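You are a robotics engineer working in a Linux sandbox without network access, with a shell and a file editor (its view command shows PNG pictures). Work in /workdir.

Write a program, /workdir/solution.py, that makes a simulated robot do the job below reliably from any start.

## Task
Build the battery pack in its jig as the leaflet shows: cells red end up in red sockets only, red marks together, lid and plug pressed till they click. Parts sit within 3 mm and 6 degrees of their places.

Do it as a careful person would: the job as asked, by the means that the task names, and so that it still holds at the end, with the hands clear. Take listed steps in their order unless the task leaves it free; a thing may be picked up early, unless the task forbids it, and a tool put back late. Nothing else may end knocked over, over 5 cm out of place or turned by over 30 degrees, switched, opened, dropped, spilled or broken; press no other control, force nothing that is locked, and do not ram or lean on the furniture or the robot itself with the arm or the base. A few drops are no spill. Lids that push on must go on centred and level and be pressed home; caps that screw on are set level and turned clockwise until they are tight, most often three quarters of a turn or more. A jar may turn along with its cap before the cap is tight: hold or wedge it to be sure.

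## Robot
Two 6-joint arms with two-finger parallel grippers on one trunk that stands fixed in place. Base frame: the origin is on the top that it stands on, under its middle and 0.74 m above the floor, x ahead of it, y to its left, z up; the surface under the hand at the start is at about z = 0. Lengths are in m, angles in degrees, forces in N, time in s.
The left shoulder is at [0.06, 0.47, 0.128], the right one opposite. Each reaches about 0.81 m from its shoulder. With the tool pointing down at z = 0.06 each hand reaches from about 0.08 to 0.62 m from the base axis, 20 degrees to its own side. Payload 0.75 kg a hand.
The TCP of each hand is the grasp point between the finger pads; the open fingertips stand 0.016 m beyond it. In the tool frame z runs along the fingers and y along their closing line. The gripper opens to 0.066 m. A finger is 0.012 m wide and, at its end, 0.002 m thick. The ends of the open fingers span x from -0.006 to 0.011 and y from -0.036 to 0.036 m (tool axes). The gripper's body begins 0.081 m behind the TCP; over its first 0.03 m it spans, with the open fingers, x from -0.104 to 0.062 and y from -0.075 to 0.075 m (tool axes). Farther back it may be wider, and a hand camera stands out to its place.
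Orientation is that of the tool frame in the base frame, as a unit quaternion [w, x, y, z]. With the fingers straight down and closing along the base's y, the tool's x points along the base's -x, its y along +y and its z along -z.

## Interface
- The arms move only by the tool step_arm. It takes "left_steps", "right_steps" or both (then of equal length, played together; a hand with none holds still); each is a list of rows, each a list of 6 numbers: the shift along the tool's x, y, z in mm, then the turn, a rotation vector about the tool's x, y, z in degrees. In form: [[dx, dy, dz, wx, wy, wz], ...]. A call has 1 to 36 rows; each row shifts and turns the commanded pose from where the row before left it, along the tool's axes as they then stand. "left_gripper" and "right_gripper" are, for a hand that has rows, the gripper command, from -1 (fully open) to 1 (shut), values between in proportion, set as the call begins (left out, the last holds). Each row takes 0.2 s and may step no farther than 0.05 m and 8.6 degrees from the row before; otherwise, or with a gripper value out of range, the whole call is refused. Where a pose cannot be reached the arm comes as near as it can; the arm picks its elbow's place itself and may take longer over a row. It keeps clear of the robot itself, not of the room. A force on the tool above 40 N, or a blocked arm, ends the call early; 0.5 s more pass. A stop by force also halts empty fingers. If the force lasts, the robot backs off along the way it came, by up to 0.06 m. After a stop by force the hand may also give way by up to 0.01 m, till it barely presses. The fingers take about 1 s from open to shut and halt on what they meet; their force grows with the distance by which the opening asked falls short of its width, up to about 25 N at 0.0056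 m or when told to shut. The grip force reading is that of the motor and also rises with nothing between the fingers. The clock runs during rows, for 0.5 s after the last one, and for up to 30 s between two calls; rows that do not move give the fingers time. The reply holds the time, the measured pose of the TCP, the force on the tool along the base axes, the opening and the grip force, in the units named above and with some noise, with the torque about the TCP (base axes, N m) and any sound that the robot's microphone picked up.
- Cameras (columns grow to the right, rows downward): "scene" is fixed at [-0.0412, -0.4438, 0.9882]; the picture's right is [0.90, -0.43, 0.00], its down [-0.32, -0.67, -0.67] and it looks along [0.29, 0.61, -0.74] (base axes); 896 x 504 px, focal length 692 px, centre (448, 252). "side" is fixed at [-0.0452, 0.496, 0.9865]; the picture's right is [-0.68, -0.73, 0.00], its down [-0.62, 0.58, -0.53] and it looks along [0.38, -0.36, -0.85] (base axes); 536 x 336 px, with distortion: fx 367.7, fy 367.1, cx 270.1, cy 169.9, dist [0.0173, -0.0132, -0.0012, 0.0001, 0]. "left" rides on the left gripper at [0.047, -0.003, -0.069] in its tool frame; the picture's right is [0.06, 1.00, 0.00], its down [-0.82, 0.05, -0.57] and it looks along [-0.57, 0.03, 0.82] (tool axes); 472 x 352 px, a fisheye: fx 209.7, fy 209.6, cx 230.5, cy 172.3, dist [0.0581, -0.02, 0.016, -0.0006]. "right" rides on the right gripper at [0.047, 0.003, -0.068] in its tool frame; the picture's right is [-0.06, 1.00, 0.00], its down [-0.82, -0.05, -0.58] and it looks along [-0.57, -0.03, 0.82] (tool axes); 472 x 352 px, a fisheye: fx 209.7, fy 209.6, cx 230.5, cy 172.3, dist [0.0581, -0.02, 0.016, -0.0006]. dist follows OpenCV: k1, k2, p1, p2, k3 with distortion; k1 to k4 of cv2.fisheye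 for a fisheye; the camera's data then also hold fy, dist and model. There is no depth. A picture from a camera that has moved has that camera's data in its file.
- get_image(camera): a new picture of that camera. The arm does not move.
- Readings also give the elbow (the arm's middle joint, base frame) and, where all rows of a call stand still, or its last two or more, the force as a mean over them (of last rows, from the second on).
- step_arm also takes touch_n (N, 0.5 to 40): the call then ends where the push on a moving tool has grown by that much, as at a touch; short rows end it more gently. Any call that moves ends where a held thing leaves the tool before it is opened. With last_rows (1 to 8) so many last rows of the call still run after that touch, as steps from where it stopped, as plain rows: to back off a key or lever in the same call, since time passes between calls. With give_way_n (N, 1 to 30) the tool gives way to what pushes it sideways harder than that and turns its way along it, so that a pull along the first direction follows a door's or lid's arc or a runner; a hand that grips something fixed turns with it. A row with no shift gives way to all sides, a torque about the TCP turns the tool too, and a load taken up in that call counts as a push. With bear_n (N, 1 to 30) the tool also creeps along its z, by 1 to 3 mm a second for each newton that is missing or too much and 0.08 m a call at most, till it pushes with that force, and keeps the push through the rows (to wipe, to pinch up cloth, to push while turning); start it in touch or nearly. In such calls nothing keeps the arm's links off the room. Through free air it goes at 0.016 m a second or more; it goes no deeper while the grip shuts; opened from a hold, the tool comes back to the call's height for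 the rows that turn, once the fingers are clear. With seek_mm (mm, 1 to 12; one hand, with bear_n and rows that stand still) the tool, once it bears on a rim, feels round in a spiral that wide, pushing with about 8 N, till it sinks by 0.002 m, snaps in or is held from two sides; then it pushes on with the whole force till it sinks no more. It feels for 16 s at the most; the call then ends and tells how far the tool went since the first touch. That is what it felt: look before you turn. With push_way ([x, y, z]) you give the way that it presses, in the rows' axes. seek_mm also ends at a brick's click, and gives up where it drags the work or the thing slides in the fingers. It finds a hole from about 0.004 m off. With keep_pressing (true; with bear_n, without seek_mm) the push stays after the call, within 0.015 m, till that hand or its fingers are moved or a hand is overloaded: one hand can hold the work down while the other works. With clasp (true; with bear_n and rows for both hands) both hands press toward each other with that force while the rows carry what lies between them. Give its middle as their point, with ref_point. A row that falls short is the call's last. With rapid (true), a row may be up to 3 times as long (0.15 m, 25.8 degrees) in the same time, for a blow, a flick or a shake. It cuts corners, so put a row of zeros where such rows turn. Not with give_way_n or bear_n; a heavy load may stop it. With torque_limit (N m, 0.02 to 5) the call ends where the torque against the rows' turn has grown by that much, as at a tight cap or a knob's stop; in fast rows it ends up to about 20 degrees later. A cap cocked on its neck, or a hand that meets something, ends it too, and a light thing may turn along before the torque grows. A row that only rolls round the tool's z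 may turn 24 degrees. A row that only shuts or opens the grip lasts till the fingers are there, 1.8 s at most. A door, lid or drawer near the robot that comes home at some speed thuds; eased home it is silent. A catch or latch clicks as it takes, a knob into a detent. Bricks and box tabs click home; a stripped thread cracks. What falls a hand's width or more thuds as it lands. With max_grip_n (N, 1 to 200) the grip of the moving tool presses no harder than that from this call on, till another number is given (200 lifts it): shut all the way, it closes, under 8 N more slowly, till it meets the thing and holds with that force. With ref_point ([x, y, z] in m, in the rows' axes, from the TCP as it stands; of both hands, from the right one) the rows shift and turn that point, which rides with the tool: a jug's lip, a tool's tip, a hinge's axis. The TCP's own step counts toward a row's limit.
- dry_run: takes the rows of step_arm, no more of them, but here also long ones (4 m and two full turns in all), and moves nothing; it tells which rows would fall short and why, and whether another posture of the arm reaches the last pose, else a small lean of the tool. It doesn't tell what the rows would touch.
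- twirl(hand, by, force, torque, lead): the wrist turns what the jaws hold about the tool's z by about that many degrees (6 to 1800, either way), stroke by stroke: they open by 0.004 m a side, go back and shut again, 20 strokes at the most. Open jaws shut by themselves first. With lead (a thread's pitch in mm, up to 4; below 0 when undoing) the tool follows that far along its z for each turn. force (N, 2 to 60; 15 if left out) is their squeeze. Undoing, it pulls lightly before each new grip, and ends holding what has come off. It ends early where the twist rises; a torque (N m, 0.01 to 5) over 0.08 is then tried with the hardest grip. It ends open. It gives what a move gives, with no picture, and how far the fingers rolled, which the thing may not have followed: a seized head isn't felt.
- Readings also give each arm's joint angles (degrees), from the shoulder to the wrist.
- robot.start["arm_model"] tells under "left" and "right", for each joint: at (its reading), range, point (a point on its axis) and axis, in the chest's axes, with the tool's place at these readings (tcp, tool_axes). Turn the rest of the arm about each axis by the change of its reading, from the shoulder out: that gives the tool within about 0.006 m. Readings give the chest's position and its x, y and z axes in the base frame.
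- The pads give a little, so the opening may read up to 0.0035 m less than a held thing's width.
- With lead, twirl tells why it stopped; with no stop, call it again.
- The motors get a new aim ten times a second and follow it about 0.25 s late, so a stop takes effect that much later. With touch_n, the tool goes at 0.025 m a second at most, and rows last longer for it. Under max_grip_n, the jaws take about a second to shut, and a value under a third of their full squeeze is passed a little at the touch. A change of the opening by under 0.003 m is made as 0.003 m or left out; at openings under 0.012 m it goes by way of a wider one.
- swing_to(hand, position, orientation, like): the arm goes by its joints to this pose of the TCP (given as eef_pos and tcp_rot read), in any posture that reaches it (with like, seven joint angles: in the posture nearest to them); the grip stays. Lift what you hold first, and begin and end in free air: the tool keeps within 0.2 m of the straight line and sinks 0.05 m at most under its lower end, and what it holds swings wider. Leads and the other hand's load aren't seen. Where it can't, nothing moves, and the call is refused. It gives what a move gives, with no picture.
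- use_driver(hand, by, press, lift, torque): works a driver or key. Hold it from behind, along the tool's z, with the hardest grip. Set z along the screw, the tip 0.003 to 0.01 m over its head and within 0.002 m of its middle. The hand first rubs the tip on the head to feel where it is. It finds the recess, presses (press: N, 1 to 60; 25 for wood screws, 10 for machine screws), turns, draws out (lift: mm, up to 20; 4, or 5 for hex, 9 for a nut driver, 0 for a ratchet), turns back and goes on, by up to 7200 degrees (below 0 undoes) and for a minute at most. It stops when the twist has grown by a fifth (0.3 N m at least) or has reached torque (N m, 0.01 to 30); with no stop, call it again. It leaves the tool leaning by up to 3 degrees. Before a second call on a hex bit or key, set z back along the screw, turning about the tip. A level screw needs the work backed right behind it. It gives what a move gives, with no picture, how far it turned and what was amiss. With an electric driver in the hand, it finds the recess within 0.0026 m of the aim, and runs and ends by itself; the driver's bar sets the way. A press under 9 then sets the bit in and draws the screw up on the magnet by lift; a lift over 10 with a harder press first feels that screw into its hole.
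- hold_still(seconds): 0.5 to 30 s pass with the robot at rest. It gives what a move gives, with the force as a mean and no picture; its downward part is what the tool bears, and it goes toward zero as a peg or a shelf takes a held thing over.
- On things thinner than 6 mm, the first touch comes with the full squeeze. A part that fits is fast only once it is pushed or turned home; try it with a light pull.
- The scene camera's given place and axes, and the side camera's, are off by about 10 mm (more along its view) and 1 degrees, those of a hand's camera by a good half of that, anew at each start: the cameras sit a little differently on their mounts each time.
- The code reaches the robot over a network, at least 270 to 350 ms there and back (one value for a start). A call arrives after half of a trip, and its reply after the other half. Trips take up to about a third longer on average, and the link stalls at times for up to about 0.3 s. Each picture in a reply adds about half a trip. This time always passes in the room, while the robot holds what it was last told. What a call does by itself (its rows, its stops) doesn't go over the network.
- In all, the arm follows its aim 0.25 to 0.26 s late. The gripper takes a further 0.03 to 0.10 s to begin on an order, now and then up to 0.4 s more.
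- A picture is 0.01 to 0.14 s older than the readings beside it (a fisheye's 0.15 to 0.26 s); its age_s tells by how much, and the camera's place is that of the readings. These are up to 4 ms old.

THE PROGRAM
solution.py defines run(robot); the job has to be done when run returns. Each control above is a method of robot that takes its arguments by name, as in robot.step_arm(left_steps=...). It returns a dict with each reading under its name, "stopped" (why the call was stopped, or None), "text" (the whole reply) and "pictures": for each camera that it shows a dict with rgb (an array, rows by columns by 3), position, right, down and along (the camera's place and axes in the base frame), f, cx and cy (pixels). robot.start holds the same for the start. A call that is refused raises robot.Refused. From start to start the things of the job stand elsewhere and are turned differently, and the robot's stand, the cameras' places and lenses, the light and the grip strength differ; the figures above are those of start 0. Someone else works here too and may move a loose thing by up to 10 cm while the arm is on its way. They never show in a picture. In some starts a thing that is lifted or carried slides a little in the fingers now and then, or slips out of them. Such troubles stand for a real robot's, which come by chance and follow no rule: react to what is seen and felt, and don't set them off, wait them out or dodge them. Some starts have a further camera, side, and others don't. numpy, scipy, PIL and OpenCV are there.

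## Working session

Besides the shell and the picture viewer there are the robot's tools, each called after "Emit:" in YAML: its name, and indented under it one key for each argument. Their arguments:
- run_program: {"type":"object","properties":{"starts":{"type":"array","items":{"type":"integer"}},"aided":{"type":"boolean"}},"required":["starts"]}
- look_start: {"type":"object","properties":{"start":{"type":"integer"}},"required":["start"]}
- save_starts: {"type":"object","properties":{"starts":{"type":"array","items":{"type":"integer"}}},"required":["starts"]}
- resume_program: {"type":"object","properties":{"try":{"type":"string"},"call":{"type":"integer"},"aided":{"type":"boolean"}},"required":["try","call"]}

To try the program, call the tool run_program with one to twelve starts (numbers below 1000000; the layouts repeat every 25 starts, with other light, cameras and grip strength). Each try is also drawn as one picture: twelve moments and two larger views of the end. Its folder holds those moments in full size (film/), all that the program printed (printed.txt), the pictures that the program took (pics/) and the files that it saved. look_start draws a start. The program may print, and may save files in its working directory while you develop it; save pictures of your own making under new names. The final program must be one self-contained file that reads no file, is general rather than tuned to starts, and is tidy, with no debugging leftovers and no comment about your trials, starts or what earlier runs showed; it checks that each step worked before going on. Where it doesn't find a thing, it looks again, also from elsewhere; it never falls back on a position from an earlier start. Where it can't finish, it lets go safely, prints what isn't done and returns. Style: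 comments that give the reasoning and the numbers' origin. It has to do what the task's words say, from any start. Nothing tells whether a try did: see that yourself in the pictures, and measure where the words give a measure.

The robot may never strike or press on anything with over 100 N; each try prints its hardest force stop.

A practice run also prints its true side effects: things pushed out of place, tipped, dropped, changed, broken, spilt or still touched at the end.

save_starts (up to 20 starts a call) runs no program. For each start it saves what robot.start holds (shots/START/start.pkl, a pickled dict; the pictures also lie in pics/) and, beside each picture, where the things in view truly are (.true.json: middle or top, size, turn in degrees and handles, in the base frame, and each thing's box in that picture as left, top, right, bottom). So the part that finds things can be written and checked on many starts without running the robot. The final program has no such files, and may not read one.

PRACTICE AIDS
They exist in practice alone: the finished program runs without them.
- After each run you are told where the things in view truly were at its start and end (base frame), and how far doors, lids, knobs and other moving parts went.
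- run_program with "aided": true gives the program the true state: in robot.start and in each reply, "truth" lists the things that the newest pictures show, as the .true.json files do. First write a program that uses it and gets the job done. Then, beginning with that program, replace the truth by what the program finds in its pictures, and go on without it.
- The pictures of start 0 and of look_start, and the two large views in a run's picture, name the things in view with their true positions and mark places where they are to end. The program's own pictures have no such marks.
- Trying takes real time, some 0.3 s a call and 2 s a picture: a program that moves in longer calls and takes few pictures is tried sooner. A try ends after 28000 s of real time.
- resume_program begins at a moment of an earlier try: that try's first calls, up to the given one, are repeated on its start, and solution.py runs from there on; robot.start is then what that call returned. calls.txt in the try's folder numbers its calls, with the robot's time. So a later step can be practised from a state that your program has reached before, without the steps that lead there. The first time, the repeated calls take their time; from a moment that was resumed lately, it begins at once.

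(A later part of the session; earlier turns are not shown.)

```bash
cd /workdir && cat src/e_find.py src/f_plan.py
```

```text
# ---------------------------------------------------------------- finding things

GRID = 2 * MM


def patch(half_x, half_y, step, x=0):
    xs, ys = (np.linspace(-h, h, max(1, round(2 * h / step) + 1)) for h in (half_x, half_y))
    return np.array([(x + a, b) for a in xs for b in ys])


def frame(half_x, half_y, step):
    points = patch(half_x, half_y, step)
    return points[(np.abs(points) >= [half_x, half_y]).any(1)]


def ring(radius, count, x=0, y=0):
    a = np.arange(count) * 2 * np.pi / count
    return np.c_[x + radius * np.cos(a), y + radius * np.sin(a)]


class Chart:
    """The views' tints, laid on level planes and averaged: they agree only where a surface truly is."""

    def __init__(self, views, table, low, high):
        self.views, self.planes = views, {}
        self.tints = [np.dstack([tints(view, table), np.ones_like(view.clear)]) * view.clear[..., None]
                      for view in views]
        self.places = np.stack(np.meshgrid(*(np.arange(a, b, GRID) for a, b in zip(low, high)), indexing="ij"), -1)

    def plane(self, height):
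        """Each tint's share at every place so many mm up; a view counts the more the steeper it looks."""
        if height not in self.planes:
            points = np.dstack([self.places, np.full(self.places.shape[:2], height * MM)])
            total = np.zeros((*points.shape[:2], len(TINTS) + 1), np.float32)
            for view, shades in zip(self.views, self.tints):
                eye = view.camera[:3, 3]
                near = np.ix_(*(np.abs(axis - at) < 0.35 for axis, at in zip((points[:, 0, 0], points[0, :, 1]), eye)))
                if points[near].size:
                    steepness = np.maximum(eye[2] - height * MM, 0) / norm(eye - points[near])
                    total[near] += sample(shades, view.pixels(points[near])) * steepness[..., None] ** 6
            self.planes[height] = total[..., :-1] / (total[..., -1:] + 0.005)
        return self.planes[height]

    def map(self, names, height):
        return np.minimum(sum(self.plane(height)[..., TINTS.index(name)] for name in names.split()), 1)

    def search(self, pattern, yaws, count, apart, level=0):
        """The best places for a pattern of (tint, height, weight, points), as (score, x, y, yaw)."""
        rows, columns = self.places.shape[:2]
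        margin = int(max(norm(points).max() for *_, points in pattern) * MM / GRID) + 1
        padded = [np.pad(self.map(tint, height + level), margin) for tint, height, _, _ in pattern]
        best, turn, found = np.full((rows, columns), -9.0), np.zeros((rows, columns)), []
        for yaw in yaws:
            score = np.zeros((rows, columns), np.float32)
            for plane, (_, _, weight, points) in zip(padded, pattern):
                cells = np.round(points @ rot(Z * yaw)[:2, :2].T * MM / GRID).astype(int) + margin
                score += weight / len(points) * sum(plane[i:i + rows, j:j + columns] for i, j in cells)
            turn[score > best] = yaw
            best = np.maximum(best, score)
        for _ in range(count):
            at = np.unravel_index(best.argmax(), best.shape)
            found.append((float(best[at]), *self.places[at], turn[at]))
            best[norm(self.places - self.places[at]) < apart] = -9
        return found


def turns(step, span=360):
    return np.arange(0, span, step) * DEG


def discs(places, radius, count):
    return np.vstack([ring(radius, count, x, y) for x, y in places])


class Kind:
    """A thing in one way of resting: its model, its pose over its spot on the table, and its look.

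    The pattern lists (tints, height in mm, weight, points in mm); a perfect match scores 1.
    """

    def __init__(self, name, shape, pattern, yaws, rest=np.eye(4), doubt=spread(4, 2, 1, 8), least=0.4):
        self.name, self.shape, self.pattern, self.yaws = name, shape, pattern, yaws
        self.rest, self.least = rest, least
        axes = np.abs(rest[:3, :3].T)
        self.doubt = np.r_[axes @ doubt[:3], axes @ doubt[3:]]


def tipped(shape, turn_deg):
    """The pose of a shape that has fallen over by this rotation vector, with its middle over the spot."""
    T = pose(rot(turn_deg * DEG))
    return shifted(T, -np.r_[apply(T, shape.middle)[:2], lowest(shape, T) - MM])


ON_ITS_SIDE = rot(Y * np.pi / 2) @ rot(Z * np.pi / 2)
RED_SOCKETS = [(x, y) for x, y, red in SOCKETS if red]
BLACK_SOCKETS = [(x, y) for x, y, red in SOCKETS if not red]
THE_JIG = Kind("jig", JIG, [("pale", 8, 0.8, frame(78, 48, 20)), ("pale", 8, -0.6, frame(93, 63, 25)),
                            ("red", 8, 0.2, ring(3, 4, 72))], turns(10))
KINDS = [
    Kind("cell stand", CELL_STAND, [("pale", 22, 1, frame(42, 72, 20)), ("pale", 22, -0.6, frame(56, 86, 20)),
                                    ("pale", 22, -0.3, discs(STAND_HOLES, 4, 3))], turns(6, 180), least=0.3),
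    Kind("plug stand", PLUG_STAND, [("pale", 6, 1, frame(20, 15, 10)), ("pale", 6, -1, frame(33, 28, 12))],
         turns(10, 180)),
    Kind("base", BASE, [("dark pale", 31, 0.4, frame(46, 22, 14)), ("red", 31, 0.4, discs(RED_SOCKETS, 11, 6)),
                        ("red", 31, -0.3, discs(BLACK_SOCKETS, 7, 3)), ("red", 66, 0.2, ring(0, 1, 43.5)),
                        ("mat", 31, -0.4, patch(44, 20, 20))], turns(8)),
    Kind("casing", CASING, [("yellow", 62, 0.3, frame(52, 28, 13)), ("yellow", 35, 0.4, frame(52, 28, 13)),
                            ("yellow", 8, 0.3, frame(52, 28, 13)), ("yellow", 70, -0.4, frame(62, 38, 15))],
         turns(6, 180)),
    Kind("lid", LID, [("dark pale", 13, 0.4, frame(48, 24, 16)), ("red", 13, 0.3, patch(0, 22, 11, 31)),
                      ("yellow", 20, 0.3, frame(10, 6, 6) + [LID_SOCKET_X, 0]),
                      ("dark red", 13, -0.3, frame(61, 36, 20))], turns(8)),
    Kind("cell", CELL, [("red", 70, 0.6, ring(7.5, 8)), ("cyan red", 36, 0.4, ring(5, 4)),
                        ("red", 70, -0.5, ring(17, 10))], turns(360), pose(p=Z * 0.036), spread(4, 3, 1, 1)),
    Kind("cell", CELL, [("cyan", 36, 0.6, ring(6, 6)), ("pale dark", 74, 0.4, ring(4, 6)),
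                        ("cyan", 74, -0.4, ring(17, 10)), ("red", 70, -1, ring(7.5, 8))],
         turns(360), pose(rot(X * np.pi), Z * 0.039), spread(4, 3, 1, 1), least=0.3),
    Kind("cell", CELL, [("cyan", 12, 0.6, patch(24, 5, 8, -6)), ("red", 12, 0.4, patch(2, 5, 4, 29)),
                        ("cyan red", 12, -0.6, frame(43, 18, 12))],
         turns(10), pose(ON_ITS_SIDE, Z * 0.0105), spread(4, 5, 6, 8)),
    # The plug lies on its broad or its narrow side, or leans on something between the two.
    *[Kind("plug", PLUG, [("red", top, 0.5, patch(4, half, 4, 7)), ("yellow", top - 2, 0.5, patch(4, half - 3, 4, -7)),
                          ("red yellow", top - 1, -0.5, frame(22, half + 11, 9))],
           turns(15), pose(ON_ITS_SIDE @ rot(Z * roll * DEG), Z * (top - 8) * MM), spread(4, 5, 12, 12))
      for roll, top, half in ((0, 16, 7), (90, 20, 5), (45, 20, 7), (-45, 20, 7))],
]
# How else a part may lie after a fall. The casing's upper face may be glaring pale, and the
# base's flange props it up by 9 degrees.
FALLEN = [
    Kind("casing", CASING, [("yellow pale", 59, 1, patch(48, 29, 12)), ("yellow pale", 59, -0.5, frame(62, 43, 15))],
         turns(8, 180), tipped(CASING, X * 90), spread(4, 3, 3, 8), least=0.3),
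    Kind("casing", CASING, [("yellow pale", 108, 1, patch(29, 24, 12)), ("yellow pale", 108, -0.5, frame(43, 38, 15))],
         turns(8, 180), tipped(CASING, Y * 90), spread(4, 3, 3, 8), least=0.3),
    *[Kind("base", BASE, [("dark", 55, 0.6, patch(46, 8, 8) + [0, 24 * side]), ("dark", 55, -0.4, patch(30, 8, 8) - [0, 20 * side]),
                          ("red", 24, 0.4, patch(0, 14, 7, 43.5) - [0, 18 * side])],
           turns(8), tipped(BASE, X * 99 * side), spread(4, 3, 5, 8), least=0.3) for side in (1, -1)],
]
# Heights in mm that it may land on: mat, jig, cell stand, base, cells or casing, lid.
LEVELS = (0, 8, 22, 39, 86, 99)
WANTED = {"cell stand": 1, "plug stand": 1, "base": 1, "casing": 1, "lid": 1, "cell": 6, "plug": 1}
BENCH = (0.0, -0.2), (0.7, 0.56)
# The leaflet's board is 420 mm wide and leans back by 36 degrees from its foot.
LEAFLET_PATTERN = [("pale", 8, 0.5, patch(0, 205, 10, 6)), ("mat", 8, -0.5, patch(0, 205, 10, 6)),
                   ("mat", 0, 0.5, patch(0, 205, 10, -6))]
LEAFLET_LEAN = pose(rot(Y * 36 * DEG))


class Thing:
    def __init__(self, name, shape, T):
        self.name, self.shape, self.T = name, shape, T

    @property
    def middle(self):
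        return apply(self.T, self.shape.middle)


def neighbours(things, T, but=None, within=0.15):
    return [(t.shape, t.T) for t in things if t is not but and norm(t.middle - T[:3, 3]) < within]


def best_views(views, point, count):
    """The views that show the point, nearest first."""
    showing = [view for view in views if sample(view.clear, view.pixels(point[None]))[0] > 0.5]
    return sorted(showing, key=lambda view: norm(view.camera[:3, 3] - point))[:count]


def label_ink(T, views):
    """The edges of a lying casing don't tell its foot, but its label does: the first line is
    38 mm long and 44 mm from the foot. This is how much darker that stretch is than its row."""
    x = np.linspace(-38, 38, 39)
    row = apply(T, np.c_[x, np.full(39, 29.6 * np.sign(T[2, 1])), np.full(39, 44)] * MM)
    shades = [sample(v.rgb, v.pixels(row)).sum(1) for v in views if sample(v.clear, v.pixels(row)).min() > 0.5]
    return sum(shade[np.abs(x) > 22].mean() - shade[np.abs(x) < 17].mean() for shade in shades)


def detect(chart, kinds, count, known, level=0):
    """Up to count things of these kinds: places with the right colours where the edges fit, too.

    Above the mat a thing must rest on a known one, and it may well lean.
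    """
    found = []
    for kind in kinds:
        for score, x, y, yaw in chart.search(kind.pattern, kind.yaws, WANTED[kind.name] + 2, 0.02, level):
            T = flat(x, y, level * MM, yaw) @ kind.rest
            if score > kind.least and (not level or any(gap(kind.shape, T, t.shape, t.T) < 0.01 for t in known)):
                views = best_views(chart.views, apply(T, kind.shape.middle), 4)
                fit = track(kind.shape, T, views, kind.doubt * (3 if level else 1), neighbours(known, T))
                if kind.shape is CASING and abs(fit.T[2, 1]) > 0.8:
                    fit.T = max((fit.T, fit.T @ pose(rot(Y * np.pi), Z * 0.072)), key=lambda T: label_ink(T, views))
                if fit.quality > 0.45:
                    found.append((score + fit.quality, Thing(kind.name, kind.shape, fit.T)))
    chosen = []
    for _, thing in sorted(found, key=lambda f: -f[0]):
        if len(chosen) < count and all(overlap(thing, other) < 0.25 for other in known + chosen):
            chosen.append(thing)
    return chosen


def overlap(thing, other):
    """The share of a thing's edges that lie in or on another thing."""
    return np.mean(other.shape.distance(apply(inv(other.T) @ thing.T, thing.shape.sparse)) < 1 * MM) \
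        if thing.name != "cell" or other.name != "cell stand" else 0


# ---------------------------------------------------------------- calibration

def fit_fingers(views):
    """Where the open fingers lie before the camera. Their edges stay put in a mean of many pictures."""
    view, image = views[0], np.mean([v.contrast for v in views], axis=0)
    lines = [(segment(*(np.array(ends) * MM + Y * view.opening / 2) * [1, side, 1], count), side)
             for side in (-1, 1) for *ends, count in FINGER_EDGES]
    points = np.vstack([line[0] for line, _ in lines])
    tangents = np.vstack([line[1] * -side for line, side in lines])
    brighter = np.tile([60.0, 0, 0], (len(points), 1))

    def edges(T):
        pixels = view.project(apply(T, points))
        along = view.project(apply(T, points + tangents * MM)) - pixels
        return pixels, along[:, ::-1] * [1, -1] / norm(along)[:, None]

    def sharpness(T):
        pixels, normal = edges(T)
        return np.minimum(sample(image, pixels + 3 * normal) - sample(image, pixels - 3 * normal), 30)[:, 0].sum()

    def measure(T, reach):
        pixels, normal = edges(T)
        return edge_slopes(view, T, points, normal), *find_edges(image, pixels, normal, brighter, reach)

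    # The camera may sit 10 mm beside its nominal place and 20 mm before or behind it.
    shifts = [(x, y, z) for x in range(-10, 11, 2) for y in range(-10, 11, 2) for z in range(-20, 21, 4)]
    T = max((shifted(inv(MOUNT), np.array(shift) * MM) for shift in shifts), key=sharpness)
    return refine(measure, T, spread(10, 10, 2, 3), (10, 6, 4, 3, 2, 2))


def calibrate(arm, sightings, fingers, jig):
    """Solve for joint offsets, flex and camera mount so that all sightings show one and the same jig.

    The waist's offset only turns the whole scene and is left at zero. Returns the jig's pose
    and how far off each sighting remains.
    """
    scale = np.r_[0.05, 0.05, 0.3, [0.015] * 3, [0.03] * 3, 0.03, 0.03, 0.07, 0.05, 0.05, 0.01, 0.01, 0.05, 0.05, 0.02]
    floor = np.diag(spread(0.2, 0.2, 0.06, 0.06) ** 2)

    def whiten(fit):
        return np.linalg.cholesky(np.linalg.inv(np.linalg.inv(fit.information + np.eye(6)) + floor)).T

    def errors(z):
        x = z * scale
        arm.mount, arm.offset, arm.flex = MOUNT @ exp6(x[3:9]), np.r_[0, x[9:14]], np.r_[0, x[14:18], 0]
        place = jig @ flat(x[0], x[1], 0, x[2])
        return place, [log6(inv(pose(fit.T[:3, :3], fit.T[:3, 3] * (1 + x[18]))) @ inv(arm.true(q) @ arm.mount) @ place)
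                       for q, fit in sightings] + [log6(inv(fingers.T) @ inv(arm.mount))]

    weights = [whiten(fit) for _, fit in sightings] + [whiten(fingers)]
    best = least_squares(lambda z: np.r_[np.concatenate([w @ e for w, e in zip(weights, errors(z)[1])]), z],
                         np.zeros(len(scale)), loss="soft_l1", f_scale=2, max_nfev=30)
    place, left = errors(best.x)
    return place, np.array([norm(w @ e) for w, e in zip(weights, left)]), best.x * scale
# ---------------------------------------------------------------- choosing a grasp

# A finger as a stack of boxes in mm, from its outline in the hand camera: z from and to, x from
# and to, y from and to (outward from the pad).
FINGER = [(13, 15.6, -1.8, 8.8, 0, 3), (9, 13, -3.5, 10, 0, 4.5), (2, 9, -6.5, 12, 0.5, 7.5),
          (-6, 2, -9, 13.5, 1.5, 11), (-15, -6, -12, 15, 2, 15), (-35, -15, -20, 22, 3, 28),
          (-81, -35, -30, 32, 5, 42)]
# The gripper's body as the robot's description gives it, the camera and the wrist.
HAND_BODY = [box(-21, 0, -140, -81, 83, 75, "black"), box(47, 0, -90, -62, 15, 22, "black"),
             box(0, 0, -230, -140, 35, 35, "black")]
# The pads lean a little and meet a thing near their ends.
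PINCH = np.array([3.5, 0, 12]) * MM
# Nothing loose is taller than the base with its posts (86 mm); the hand and its load travel above this.
TRAVEL = 0.105


@functools.cache
def hand_shape(opening):
    return Shape(HAND_BODY + [box((x0 + x1) / 2, side * (opening + y0 + y1) / 2, z0, z1,
                                  (x1 - x0) / 2, (y1 - y0) / 2, "black")
                              for side in (1, -1) for z0, z1, x0, x1, y0, y1 in FINGER])


def reachable(T):
    """Not stretched straight (0.606 m), off the joints' stops, and with the wrist clearly bent."""
    q = ik(T)
    return norm(wrist_of(T)) < 0.594 and q[4] > 17 * DEG and \
        bool(np.all((q > JOINT_MIN + 9 * DEG) & (q < JOINT_MAX - 9 * DEG)))


class Grasp:
    """The tool's pose in a thing's frame, the thing's width there and the opening to come with (mm).

    A grasp that is not firm only serves to move the thing to a better spot.
    """

    def __init__(self, point, yaw, pitch, width, opening, cost, firm=True, frame=np.eye(4)):
        R = hand(yaw * DEG, pitch * DEG)
        self.T = frame @ pose(R, np.array(point) * MM - R @ PINCH)
        self.width, self.opening, self.cost, self.firm = width, opening, cost, firm


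UPSIDE_DOWN = pose(rot(X * np.pi))
PITCHES = (0, -10, 10, -20, 20, -30, 30, -40, 40, -50, 50, -60, 60)


def raised(x, y, z, pitch):
    """A leaning fingertip's corner reaches lower, so the pinch goes up by as much."""
    return x, y, z + 4 * abs(np.sin(pitch * DEG))


@functools.cache
def grasps_of(name, red_up=True):
    if name == "cell":
        # By the top 10 mm, so that the fingers stay above the cells that are already in. For need
        # it is taken by the other end or the middle, to be laid down and taken anew.
        right, wrong = (np.eye(4), UPSIDE_DOWN) if red_up else (UPSIDE_DOWN, np.eye(4))
        ways = [(right, 28, pitch, abs(pitch) / 10, True) for pitch in (0, -15, 15, -30, 30, -45, 45, -55, 55)] + \
               [(wrong, 28, pitch, 12, False) for pitch in (-45, 45)] + \
               [(right, z, pitch, 9, False) for z in (-25, 0, 25) for pitch in (-110, -90, -70, 70, 90, 110)]
        return [Grasp(raised(0, 0, z, pitch), yaw, pitch, 21, opening, cost + tight, firm, frame)
                for frame, z, pitch, cost, firm in ways for yaw in range(0, 360, 15) for opening, tight in ((40, 0), (30, 1))]
    if name == "plug":
        # Across the head and aslant: the hand leans one way to take it lying, the other to plug it in.
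        # For need it is taken end to end, however it is rolled, and laid flat.
        return [Grasp((0, 0, 7.5), yaw, pitch, width, round(width) + room,
                      cost + (abs(abs(pitch) - 45) / 15 if firm else 4), firm)
                for yaw, width in ((90, 21.9), (-90, 21.9), (0, 13.9), (180, 13.9))
                for pitch in (*range(-100, -25, 5), *range(30, 101, 5))
                for room, cost in ((18, 0), (8, 1)) for firm in [abs(pitch) <= 60]] + \
               [Grasp((0, 0, 1), yaw, pitch, 30, 42, 5 + abs(pitch) / 10, False, pose(ON_ITS_SIDE.T @ rot(X * roll)))
                for yaw in (90, -90) for pitch in (0, -20, 20) for roll in turns(90)]
    # Across the width near the middle, so that it hangs level. For need by a post, wall or socket:
    # taken there aslant, even a part that lies on its side can be stood up.
    height, width = {"base": (20, 51.7), "casing": (54, 59.2), "lid": (6, 58.8)}[name]
    handles = {"base": [((x, 0, 55), yaw, 8.6) for x in (-43.55, 43.55) for yaw in range(0, 360, 30)],
               "casing": [((x, y, z), yaw, 3.2) for x in (-52.5, 52.5) for yaw in (90, -90)
                          for y, z in ((0, 60), (-6, 63), (6, 63))] +
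                         [((0, y, 60), yaw, 3.2) for y in (-28, 28) for yaw in (0, 180)],
               "lid": [((LID_SOCKET_X, 0, 18.5), yaw, 22.7 if yaw % 180 else 15.2) for yaw in (0, 90, 180, 270)]}
    return [Grasp(raised(x, 0, height, pitch), yaw, pitch, width, FULL_OPENING,
                  (abs(pitch) + abs(x)) / 10 + (0 if firm else 1), firm)
            for x in (0, -10, 10, -25, 25) for yaw in (0, 180) for pitch in PITCHES
            for firm in [abs(pitch) <= 20 and abs(x) <= 10]] + \
           [Grasp(raised(*point, pitch), yaw, pitch, width, round(width) + 16, 5 + abs(pitch) / 10, False)
            for point, yaw, width in handles[name] for pitch in PITCHES]


def way_out(T, opening, grasped):
    """The line on which the open hand comes and goes: upright, unless the thing overhangs the fingers."""
    overhung = grasped and min(gap(hand_shape(opening), shifted(T, Z * up), *grasped) for up in (0.012, 0.025)) < 0
    return -T[:3, 2] if overhung else Z


def strain(T, rise, opening, obstacles, grasped=None):
    """What speaks against coming down to this pose from rise above it; inf if it can't be.

    The finger boxes are a little generous, so a tight spot is dear rather than forbidden.
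    """
    shape = hand_shape(opening)
    if lowest(shape, T) < 0.5 * MM or not (reachable(T) and reachable(shifted(T, Z * rise))):
        return np.inf
    if grasped and gap(shape, T, *grasped) < 1.5 * MM:
        return np.inf
    room, way = 0.015, way_out(T, opening, grasped)
    for up in np.array([0, 12, 25, 45, 70]) * MM:
        room = min([room] + [gap(shape, shifted(T, way * up), *obstacle) for obstacle in obstacles])
        if room < -0.5 * MM:
            return np.inf
    q = ik(T)
    return 0.016 / (room + MM) - 1 + abs(q[5]) / 2 + abs(q[3]) + 3 * ramp(norm(wrist_of(T)), 0.56, 0.594)


def best_grasp(thing, grasps, obstacles):
    """The cheapest grasp and its cost; None if there is none."""
    best, least = None, np.inf
    for grasp in sorted(grasps, key=lambda g: g.cost):
        if grasp.cost < least:
            cost = grasp.cost + strain(thing.T @ grasp.T, TRAVEL, grasp.opening, obstacles, (thing.shape, thing.T))
            if cost < least:
                best, least = grasp, cost
    return best, least


def resting_poses(thing, in_hand):
    """Ways to set the thing down in the open part of the mat, the nearest and least changed first."""
    hand_on_top = rot(Z * np.arctan2(-in_hand[2, 0], -in_hand[2, 1]))  # a cell may lie rolled in any way
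    rests = {"cell": [np.eye(3), UPSIDE_DOWN[:3, :3], ON_ITS_SIDE @ hand_on_top],
             "plug": [ON_ITS_SIDE, ON_ITS_SIDE @ rot(Z * np.pi)]}.get(thing.name, [np.eye(3)])
    poses = [flat(x, y, 0, yaw) @ pose(R, -Z * lowest(thing.shape, pose(R)) * (thing.name in ("cell", "plug")))
             for x in np.arange(0.16, 0.49, 0.02) for y in np.arange(-0.02, 0.45, 0.02)
             if 0.24 < norm((x, y) - SHOULDER[:2]) < 0.53 for yaw in turns(30) for R in rests]
    return sorted(poses, key=lambda T: norm((T - thing.T)[:2, 3]) + 0.03 * norm((T - thing.T)[:3, :3].ravel()))
```

```bash
cd /workdir && sed -n 1,290p src/g_job.py
```

```text
# ---------------------------------------------------------------- the job

# Waist angle, distance from the shoulder's axis and pitch of nine views that cover the mat.
SCAN = [(-5, 0.2, -12), (-5, 0.33, -5), (-15, 0.44, 0), (-38, 0.5, 10), (-40, 0.37, 0), (-45, 0.22, -12),
        (-72, 0.24, -10), (-72, 0.38, 0), (-62, 0.5, 10)]
# Yaw, pitch and roll of views of the jig that tell the joints' offsets from the camera's.
JIG_VIEWS = [(-90, 0, 0), (-135, 10, 0), (-45, -10, 20), (0, 20, 0), (45, 0, -15), (90, 0, 0)]
SEAT_VIEWS = [(-90, 0, 0), (-20, 0, 0)]


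def looking_at(point, R, distance):
    """The tool pose that shows the point in the picture's upper half, clear of the fingers."""
    return pose(R, point - R @ apply(MOUNT, np.array([0, -0.4, 0.917]) * distance))


class Step:
    """One part to put in: its possible seats in its host's frame, and two heights above the seat
    in mm: where it can first catch on a rim, and where it is let go. A part that latches has
    press: the height of its top in its own frame and the fingers' opening for pressing it, in mm."""

    def __init__(self, label, name, shape, seats, rim, let_go, red_up=True, press=None):
        self.label, self.name, self.shape, self.seats = label, name, shape, seats
        self.rim, self.let_go, self.red_up, self.press = rim, let_go, red_up, press


def seats_at(x, y, z, step, turned=np.eye(4)):
    return [flat(x * MM, y * MM, z * MM, yaw) @ turned for yaw in turns(step)]


JIG_FLOOR = 8
STEPS = [
    Step("base", "base", BASE, seats_at(0, 0, JIG_FLOOR, 360), 8.5, 0),
    # A cell is let go 10 mm deep in its socket, with the fingers still above its neighbours.
    *[Step(f"cell {k + 1}", "cell", CELL, seats_at(x, y, 43, 15, np.eye(4) if red else UPSIDE_DOWN), 22, 12.5, red)
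      for k, (x, y, red) in enumerate(SOCKETS)],
    Step("casing", "casing", CASING, seats_at(0, 0, 8, 180), 22, 0),
    # The lid is pressed in its middle, astride the plug's socket.
    Step("lid", "lid", LID, seats_at(0, 0, 78, 360), 7.5, 0, press=(13, 26)),
    Step("plug", "plug", PLUG, seats_at(LID_SOCKET_X, 0, 105.6, 180), 7.3, 0, press=(15, 0)),
]
FINISHED = functools.reduce(lambda shape, step: shape.joined(step.shape, step.seats[0]), STEPS[1:], BASE)
# Should the finished pack sit on the jig's rim, it is taken by its casing and put in again.
WHOLE_PACK = Step("pack in the jig", "casing", FINISHED, STEPS[0].seats, STEPS[0].rim, 0)
# For each attempt at a seat, in mm: how far ahead to aim, and how wide to feel round on the rim
# after a miss. The camera is least sure along its view, and that way a part tips in the fingers
# rather than slide along the rim.
ATTEMPTS = [(0, 0), (0, 0), (1.3, 0), (-1.3, 0), (0, 3), (2.2, 0), (-2.2, 0), (1, 4), (-1, 4), (0, 5)]


class Job:
    def __init__(self, robot):
        self.arm = Arm(robot)
        self.fixed = [Thing("foot", ARM_FOOT, pose(p=SHOULDER * [1, 1, 0])),
                      Thing("pole", CAMERA_POLE, pose(p=X * 0.035))]
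        self.things, self.unsure, self.wanted = [], [], dict(WANTED)
        self.table = self.jig = self.pack = None
        self.held = self.grasp = self.origin = self.gripped = self.in_hand = None

    # ------------------------------------------------------------ looking

    def look(self):
        view = View(self.arm.snap(), self.arm)
        if self.held:
            self.held.T = self.arm.tool @ self.in_hand
        return view

    def views_from(self, poses):
        views = []
        for T in filter(reachable, poses):
            self.travel(T)
            views.append(self.look())
        return views

    def scan(self):
        return self.views_from([pose(hand(waist * DEG, pitch * DEG),
                                     SHOULDER * [1, 1, 0] + rot(Z * waist * DEG) @ (radius, 0, 0.2))
                                for waist, radius, pitch in SCAN])

    def calibrate(self):
        """Find the jig, and by it the arm's and the camera's errors. Returns the views taken."""
        def sight(view, T, doubt, reaches):
            fit = track(JIG, T, [view], doubt, reaches=reaches)
            fit.T = inv(view.camera) @ fit.T
            return [(view.q, fit)] if fit.quality > 0.55 and fit.count > 150 else []

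        def hunt(view):
            score, x, y, yaw = Chart([view], self.table, (0.12, 0.05), (0.55, 0.4)).search(
                THE_JIG.pattern, THE_JIG.yaws, 1, 0.05)[0]
            T = flat(x, y, 0, yaw)
            return sight(view, T, spread(15, 15, 4, 6), (12, 8, 5, 3, 2, 2)) if score > 0.55 else []

        def solve(sightings):
            if len(sightings) < 3:
                raise Trouble("the jig was not found")
            q, fit = max(sightings, key=lambda s: s[1].quality * s[1].count)
            T = self.arm.true(q) @ self.arm.mount @ fit.T
            jig = calibrate(self.arm, sightings, fingers, flat(*T[:2, 3], 0, heading(T)))[0]
            for view in views:
                view.update()
            return jig

        views = self.scan()
        self.table, fingers = table_colour(views), fit_fingers(views)
        self.arm.mount = inv(fingers.T)
        for view in views:
            view.update()
        sightings = sum(map(hunt, views), [])
        if not sightings:
            raise Trouble("the jig was not found")
        q, fit = max(sightings, key=lambda s: s[1].quality * s[1].count)
        middle = (self.arm.true(q) @ self.arm.mount @ fit.T)[:3, 3] * [1, 1, 0]
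        near = self.views_from([looking_at(middle, hand(*np.array(angles) * DEG), 0.235) for angles in JIG_VIEWS])
        views += near
        jig = solve(sightings + sum(map(hunt, near), []))
        jig = solve(sum((sight(view, jig, spread(3, 3, 1, 1), (5, 3, 2, 2)) for view in views), []))
        self.jig = Thing("jig", JIG, jig)
        self.things = [self.jig]
        return views

    def survey(self, views):
        """Find all that is not yet in the jig anew."""
        chart = Chart(views, self.table, *BENCH)
        if len(self.fixed) == 2:
            score, x, y, yaw = chart.search(LEAFLET_PATTERN, np.arange(-12, 13) * DEG, 1, 0.05)[0]
            self.fixed.append(Thing("leaflet", LEAFLET, flat(x, y, 0, yaw) @ LEAFLET_LEAN))
        self.things = [self.jig] + ([self.pack] if self.pack else []) + self.unsure
        for kinds, level in [(KINDS, 0), (FALLEN, 0)] + [(KINDS + FALLEN, level) for level in LEVELS[1:]]:
            for name, count in self.wanted.items():
                count -= sum(thing.name == name for thing in self.things)
                if count > 0 and not (level and "stand" in name):
                    self.things += detect(chart, [k for k in kinds if k.name == name], count, self.things, level)

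    def fit(self, thing, views, doubt, reaches, but=None):
        """Track a thing in the views; doubt is given in the table's axes."""
        axes = thing.T[:3, :3].T ** 2
        doubt = np.sqrt(np.r_[axes @ doubt[:3] ** 2, axes @ doubt[3:] ** 2])
        return track(thing.shape, thing.T, views, doubt, neighbours(self.things, thing.T, but or thing), reaches)

    def refit(self, thing, views, doubt, reaches=(8, 5, 3, 2, 2)):
        """Correct a thing's pose, and say whether it is there."""
        fit = self.fit(thing, views, doubt, reaches)
        if fit.quality > 0.42:
            thing.T = fit.T
        return fit.quality > 0.42

    @property
    def host(self):
        return self.pack or self.jig

    def refit_host(self, views):
        """Jig and pack stand level at a known height, which one camera could only guess at."""
        self.host.T = flat(*self.host.T[:2, 3], JIG_FLOOR * MM * bool(self.pack), heading(self.host.T))
        loose = self.held is not None and self.held.name == "plug"  # seen from the side and close by
        return self.refit(self.host, views, spread(1, 1, 0.5, 0.7) if loose else spread(1, 0.1, 0.1, 0.7), (5, 3, 2, 2))

    def holding(self):
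        """The pads give up to 3.5 mm, so the opening reads less than the thing's width."""
        return self.held and not self.arm.dropped and -5 < self.arm.opening / MM - self.grasp.width < 2

    def check_grip(self, least=0.2):
        """See how the thing sits in the fingers now. Returns the view.

        One camera judges distance poorly, so the thing is taken to be where it was gripped, unless
        it fits the picture clearly better slid down, or turned about the line between the pads.
        """
        view, held = self.look(), self.held
        if not self.holding():
            raise Trouble(f"the {held.name} is not in the fingers")

        def loosely(starts):
            return max((self.fit(Thing(held.name, held.shape, T), [view], spread(4, 4, 6, 6), (16, 10, 6, 4, 2, 2), held)
                        for T in starts), key=lambda fit: fit.quality)

        held.T = self.arm.tool @ self.gripped
        fit = stayed = self.fit(held, [view], spread(1, 0.3, 0.4, 1), (5, 3, 2, 2))
        slid = loosely([held.T, shifted(held.T, -Z * 0.006)])
        if slid.quality > max(fit.quality + 0.12, 0.35):
            fit = slid
        if fit.quality < 0.4:
            hinge = self.arm.tool @ pose(p=PINCH)
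            turned = loosely(hinge @ pose(rot(Y * a * DEG)) @ inv(hinge) @ held.T for a in range(-90, 91, 15) if a)
            if turned.quality > fit.quality + 0.25:
                fit = turned
        if fit.quality < least:
            raise Trouble(f"the {held.name} is not seen in the fingers")
        held.T, self.in_hand = fit.T, inv(self.arm.tool) @ fit.T
        if fit is not stayed:
            self.gripped = self.in_hand
        return view

    # ------------------------------------------------------------ moving about

    def obstacles(self, but=None):
        return [(t.shape, t.T) for t in self.fixed + self.things if t is not but]

    def carried(self, T):
        """The hand at this pose, and what it holds."""
        return [(hand_shape(FULL_OPENING), T)] + ([(self.held.shape, T @ self.in_hand)] if self.held else [])

    def lifted(self, T):
        floor = max([TRAVEL] + [highest(t.shape, t.T) + 0.012 for t in self.things + self.unsure if t is not self.held])
        return shifted(T, Z * max(0, floor - min(lowest(*part) for part in self.carried(T))))

    def expect(self, done):
        if not done:
            raise Trouble(self.arm.reply["stopped"].partition(": ")[2].partition(";")[0])

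    def rise(self):
        goal = self.lifted(self.arm.tool)
        if goal[2, 3] > self.arm.tool[2, 3] + 3 * MM:
            self.expect(self.arm.line(goal))

    def travel(self, T):
        """Straight up, then over everything to T (or above it), pulling in where the leaflet is near."""
        self.rise()
        a, b = self.arm.q, self.arm.joints(self.lifted(T))

        def path(share, pull):
            return self.lifted(self.arm.true(swept(a, b, share, pull)))

        def room(pull):
            return min(gap(*part, thing.shape, thing.T) for share in np.linspace(0.1, 0.9, 9)
                       for part in self.carried(path(share, pull)) for thing in self.fixed)

        pull = next((pull for pull in (0, 0.04, -0.04, 0.08, 0.12) if room(pull) > 0.012), 0)
        self.expect(self.arm.follow(lambda share: self.arm.joints(path(share, pull)), 0.04))

    # ------------------------------------------------------------ taking and putting

    def pick(self, thing, grasp):
        """Look from above and again from close by, since the thing may have been moved; then take it."""
        arm, way = self.arm, way_out(thing.T @ grasp.T, grasp.opening, (thing.shape, thing.T))
        self.travel(shifted(thing.T @ grasp.T, way * 0.03 + Z * 0.02))
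        before = thing.T
        if not self.refit(thing, [self.look()], spread(4, 1, 1, 4)) or norm((thing.T - before)[:3, 3]) > 0.008:
            raise Trouble(f"the {thing.name} is not where it was")
        self.expect(arm.line(shifted(thing.T @ grasp.T, way * 0.03)))
        if not self.refit(thing, [self.look()], spread(2, 0.7, 0.7, 2), (5, 3, 2, 2)):
            raise Trouble(f"the {thing.name} is not where it was")
        if grasp.opening < FULL_OPENING:
            arm.grip(grasp.opening)
        goal = thing.T @ grasp.T
        arm.settle(shifted(goal, way * 0.03), PINCH, close=0.8 * MM)
        if not arm.lower(goal):
            raise Trouble(f"a finger met something beside the {thing.name}")
        arm.grip(0)
        # Closing has brought the thing to the middle between the fingers.
        self.in_hand = inv(arm.tool) @ thing.T
        self.in_hand = self.gripped = shifted(self.in_hand, -Y * apply(self.in_hand @ grasp.T, PINCH)[1])
        self.held, self.grasp, self.origin, self.unsure = thing, grasp, thing.T, []
        if not self.holding():
            raise Trouble(f"the fingers did not close on the {thing.name}")
        self.expect(arm.line(shifted(arm.tool, Z * 0.03), 0.008, touching=True))
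        self.check_grip()

    def let_go(self):
        """Open no wider than the grasp needs, and only open fully once the fingers are clear."""
        arm, opening = self.arm, self.grasp.opening
        self.held.T = arm.tool @ self.in_hand
        self.held = None
        arm.grip(min(opening, 30) if self.grasp.width < 25 else opening)
        self.expect(arm.line(shifted(arm.tool, Z * 0.03), 0.01))
        if opening < FULL_OPENING:
            arm.grip(FULL_OPENING)

    def putting_at(self, T):
        """The tool's pose that sets the held thing down at T; higher where the fingertips would touch first."""
        tool = T @ inv(self.in_hand)
        return shifted(tool, Z * max(0, MM - lowest(hand_shape(self.grasp.opening), tool)))

    def free_spot(self, grasps, later):
        """A pose on the mat for what is held: clear of other things and easy to take, also later.

        If there is none, the thing goes back to where it came from.
        """
        thing, obstacles = self.held, self.obstacles(self.held)
        firm = [grasp for grasp in grasps if grasp.firm]
        best, least = self.origin, np.inf
        for T in resting_poses(thing, self.in_hand):
            tool = self.putting_at(T)
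            fall = (tool @ self.in_hand - T)[2, 3] / MM
            room = fall < 5 and reachable(tool) and \
                min(gap(thing.shape, T, *obstacle, 0.02) for obstacle in obstacles + later)
            if room > 0.008:
                cost = (0.02 - room) / 0.004 + fall / 4 + strain(tool, TRAVEL, self.grasp.opening, obstacles)
                if cost < least - 1:
                    cost += min(30, best_grasp(Thing(thing.name, thing.shape, T), firm, obstacles + later)[1])
                if cost < least - 1:
                    best, least = T, cost
                if least < (10 if thing.name == "cell" else 5):  # a lying cell is always taken aslant
```

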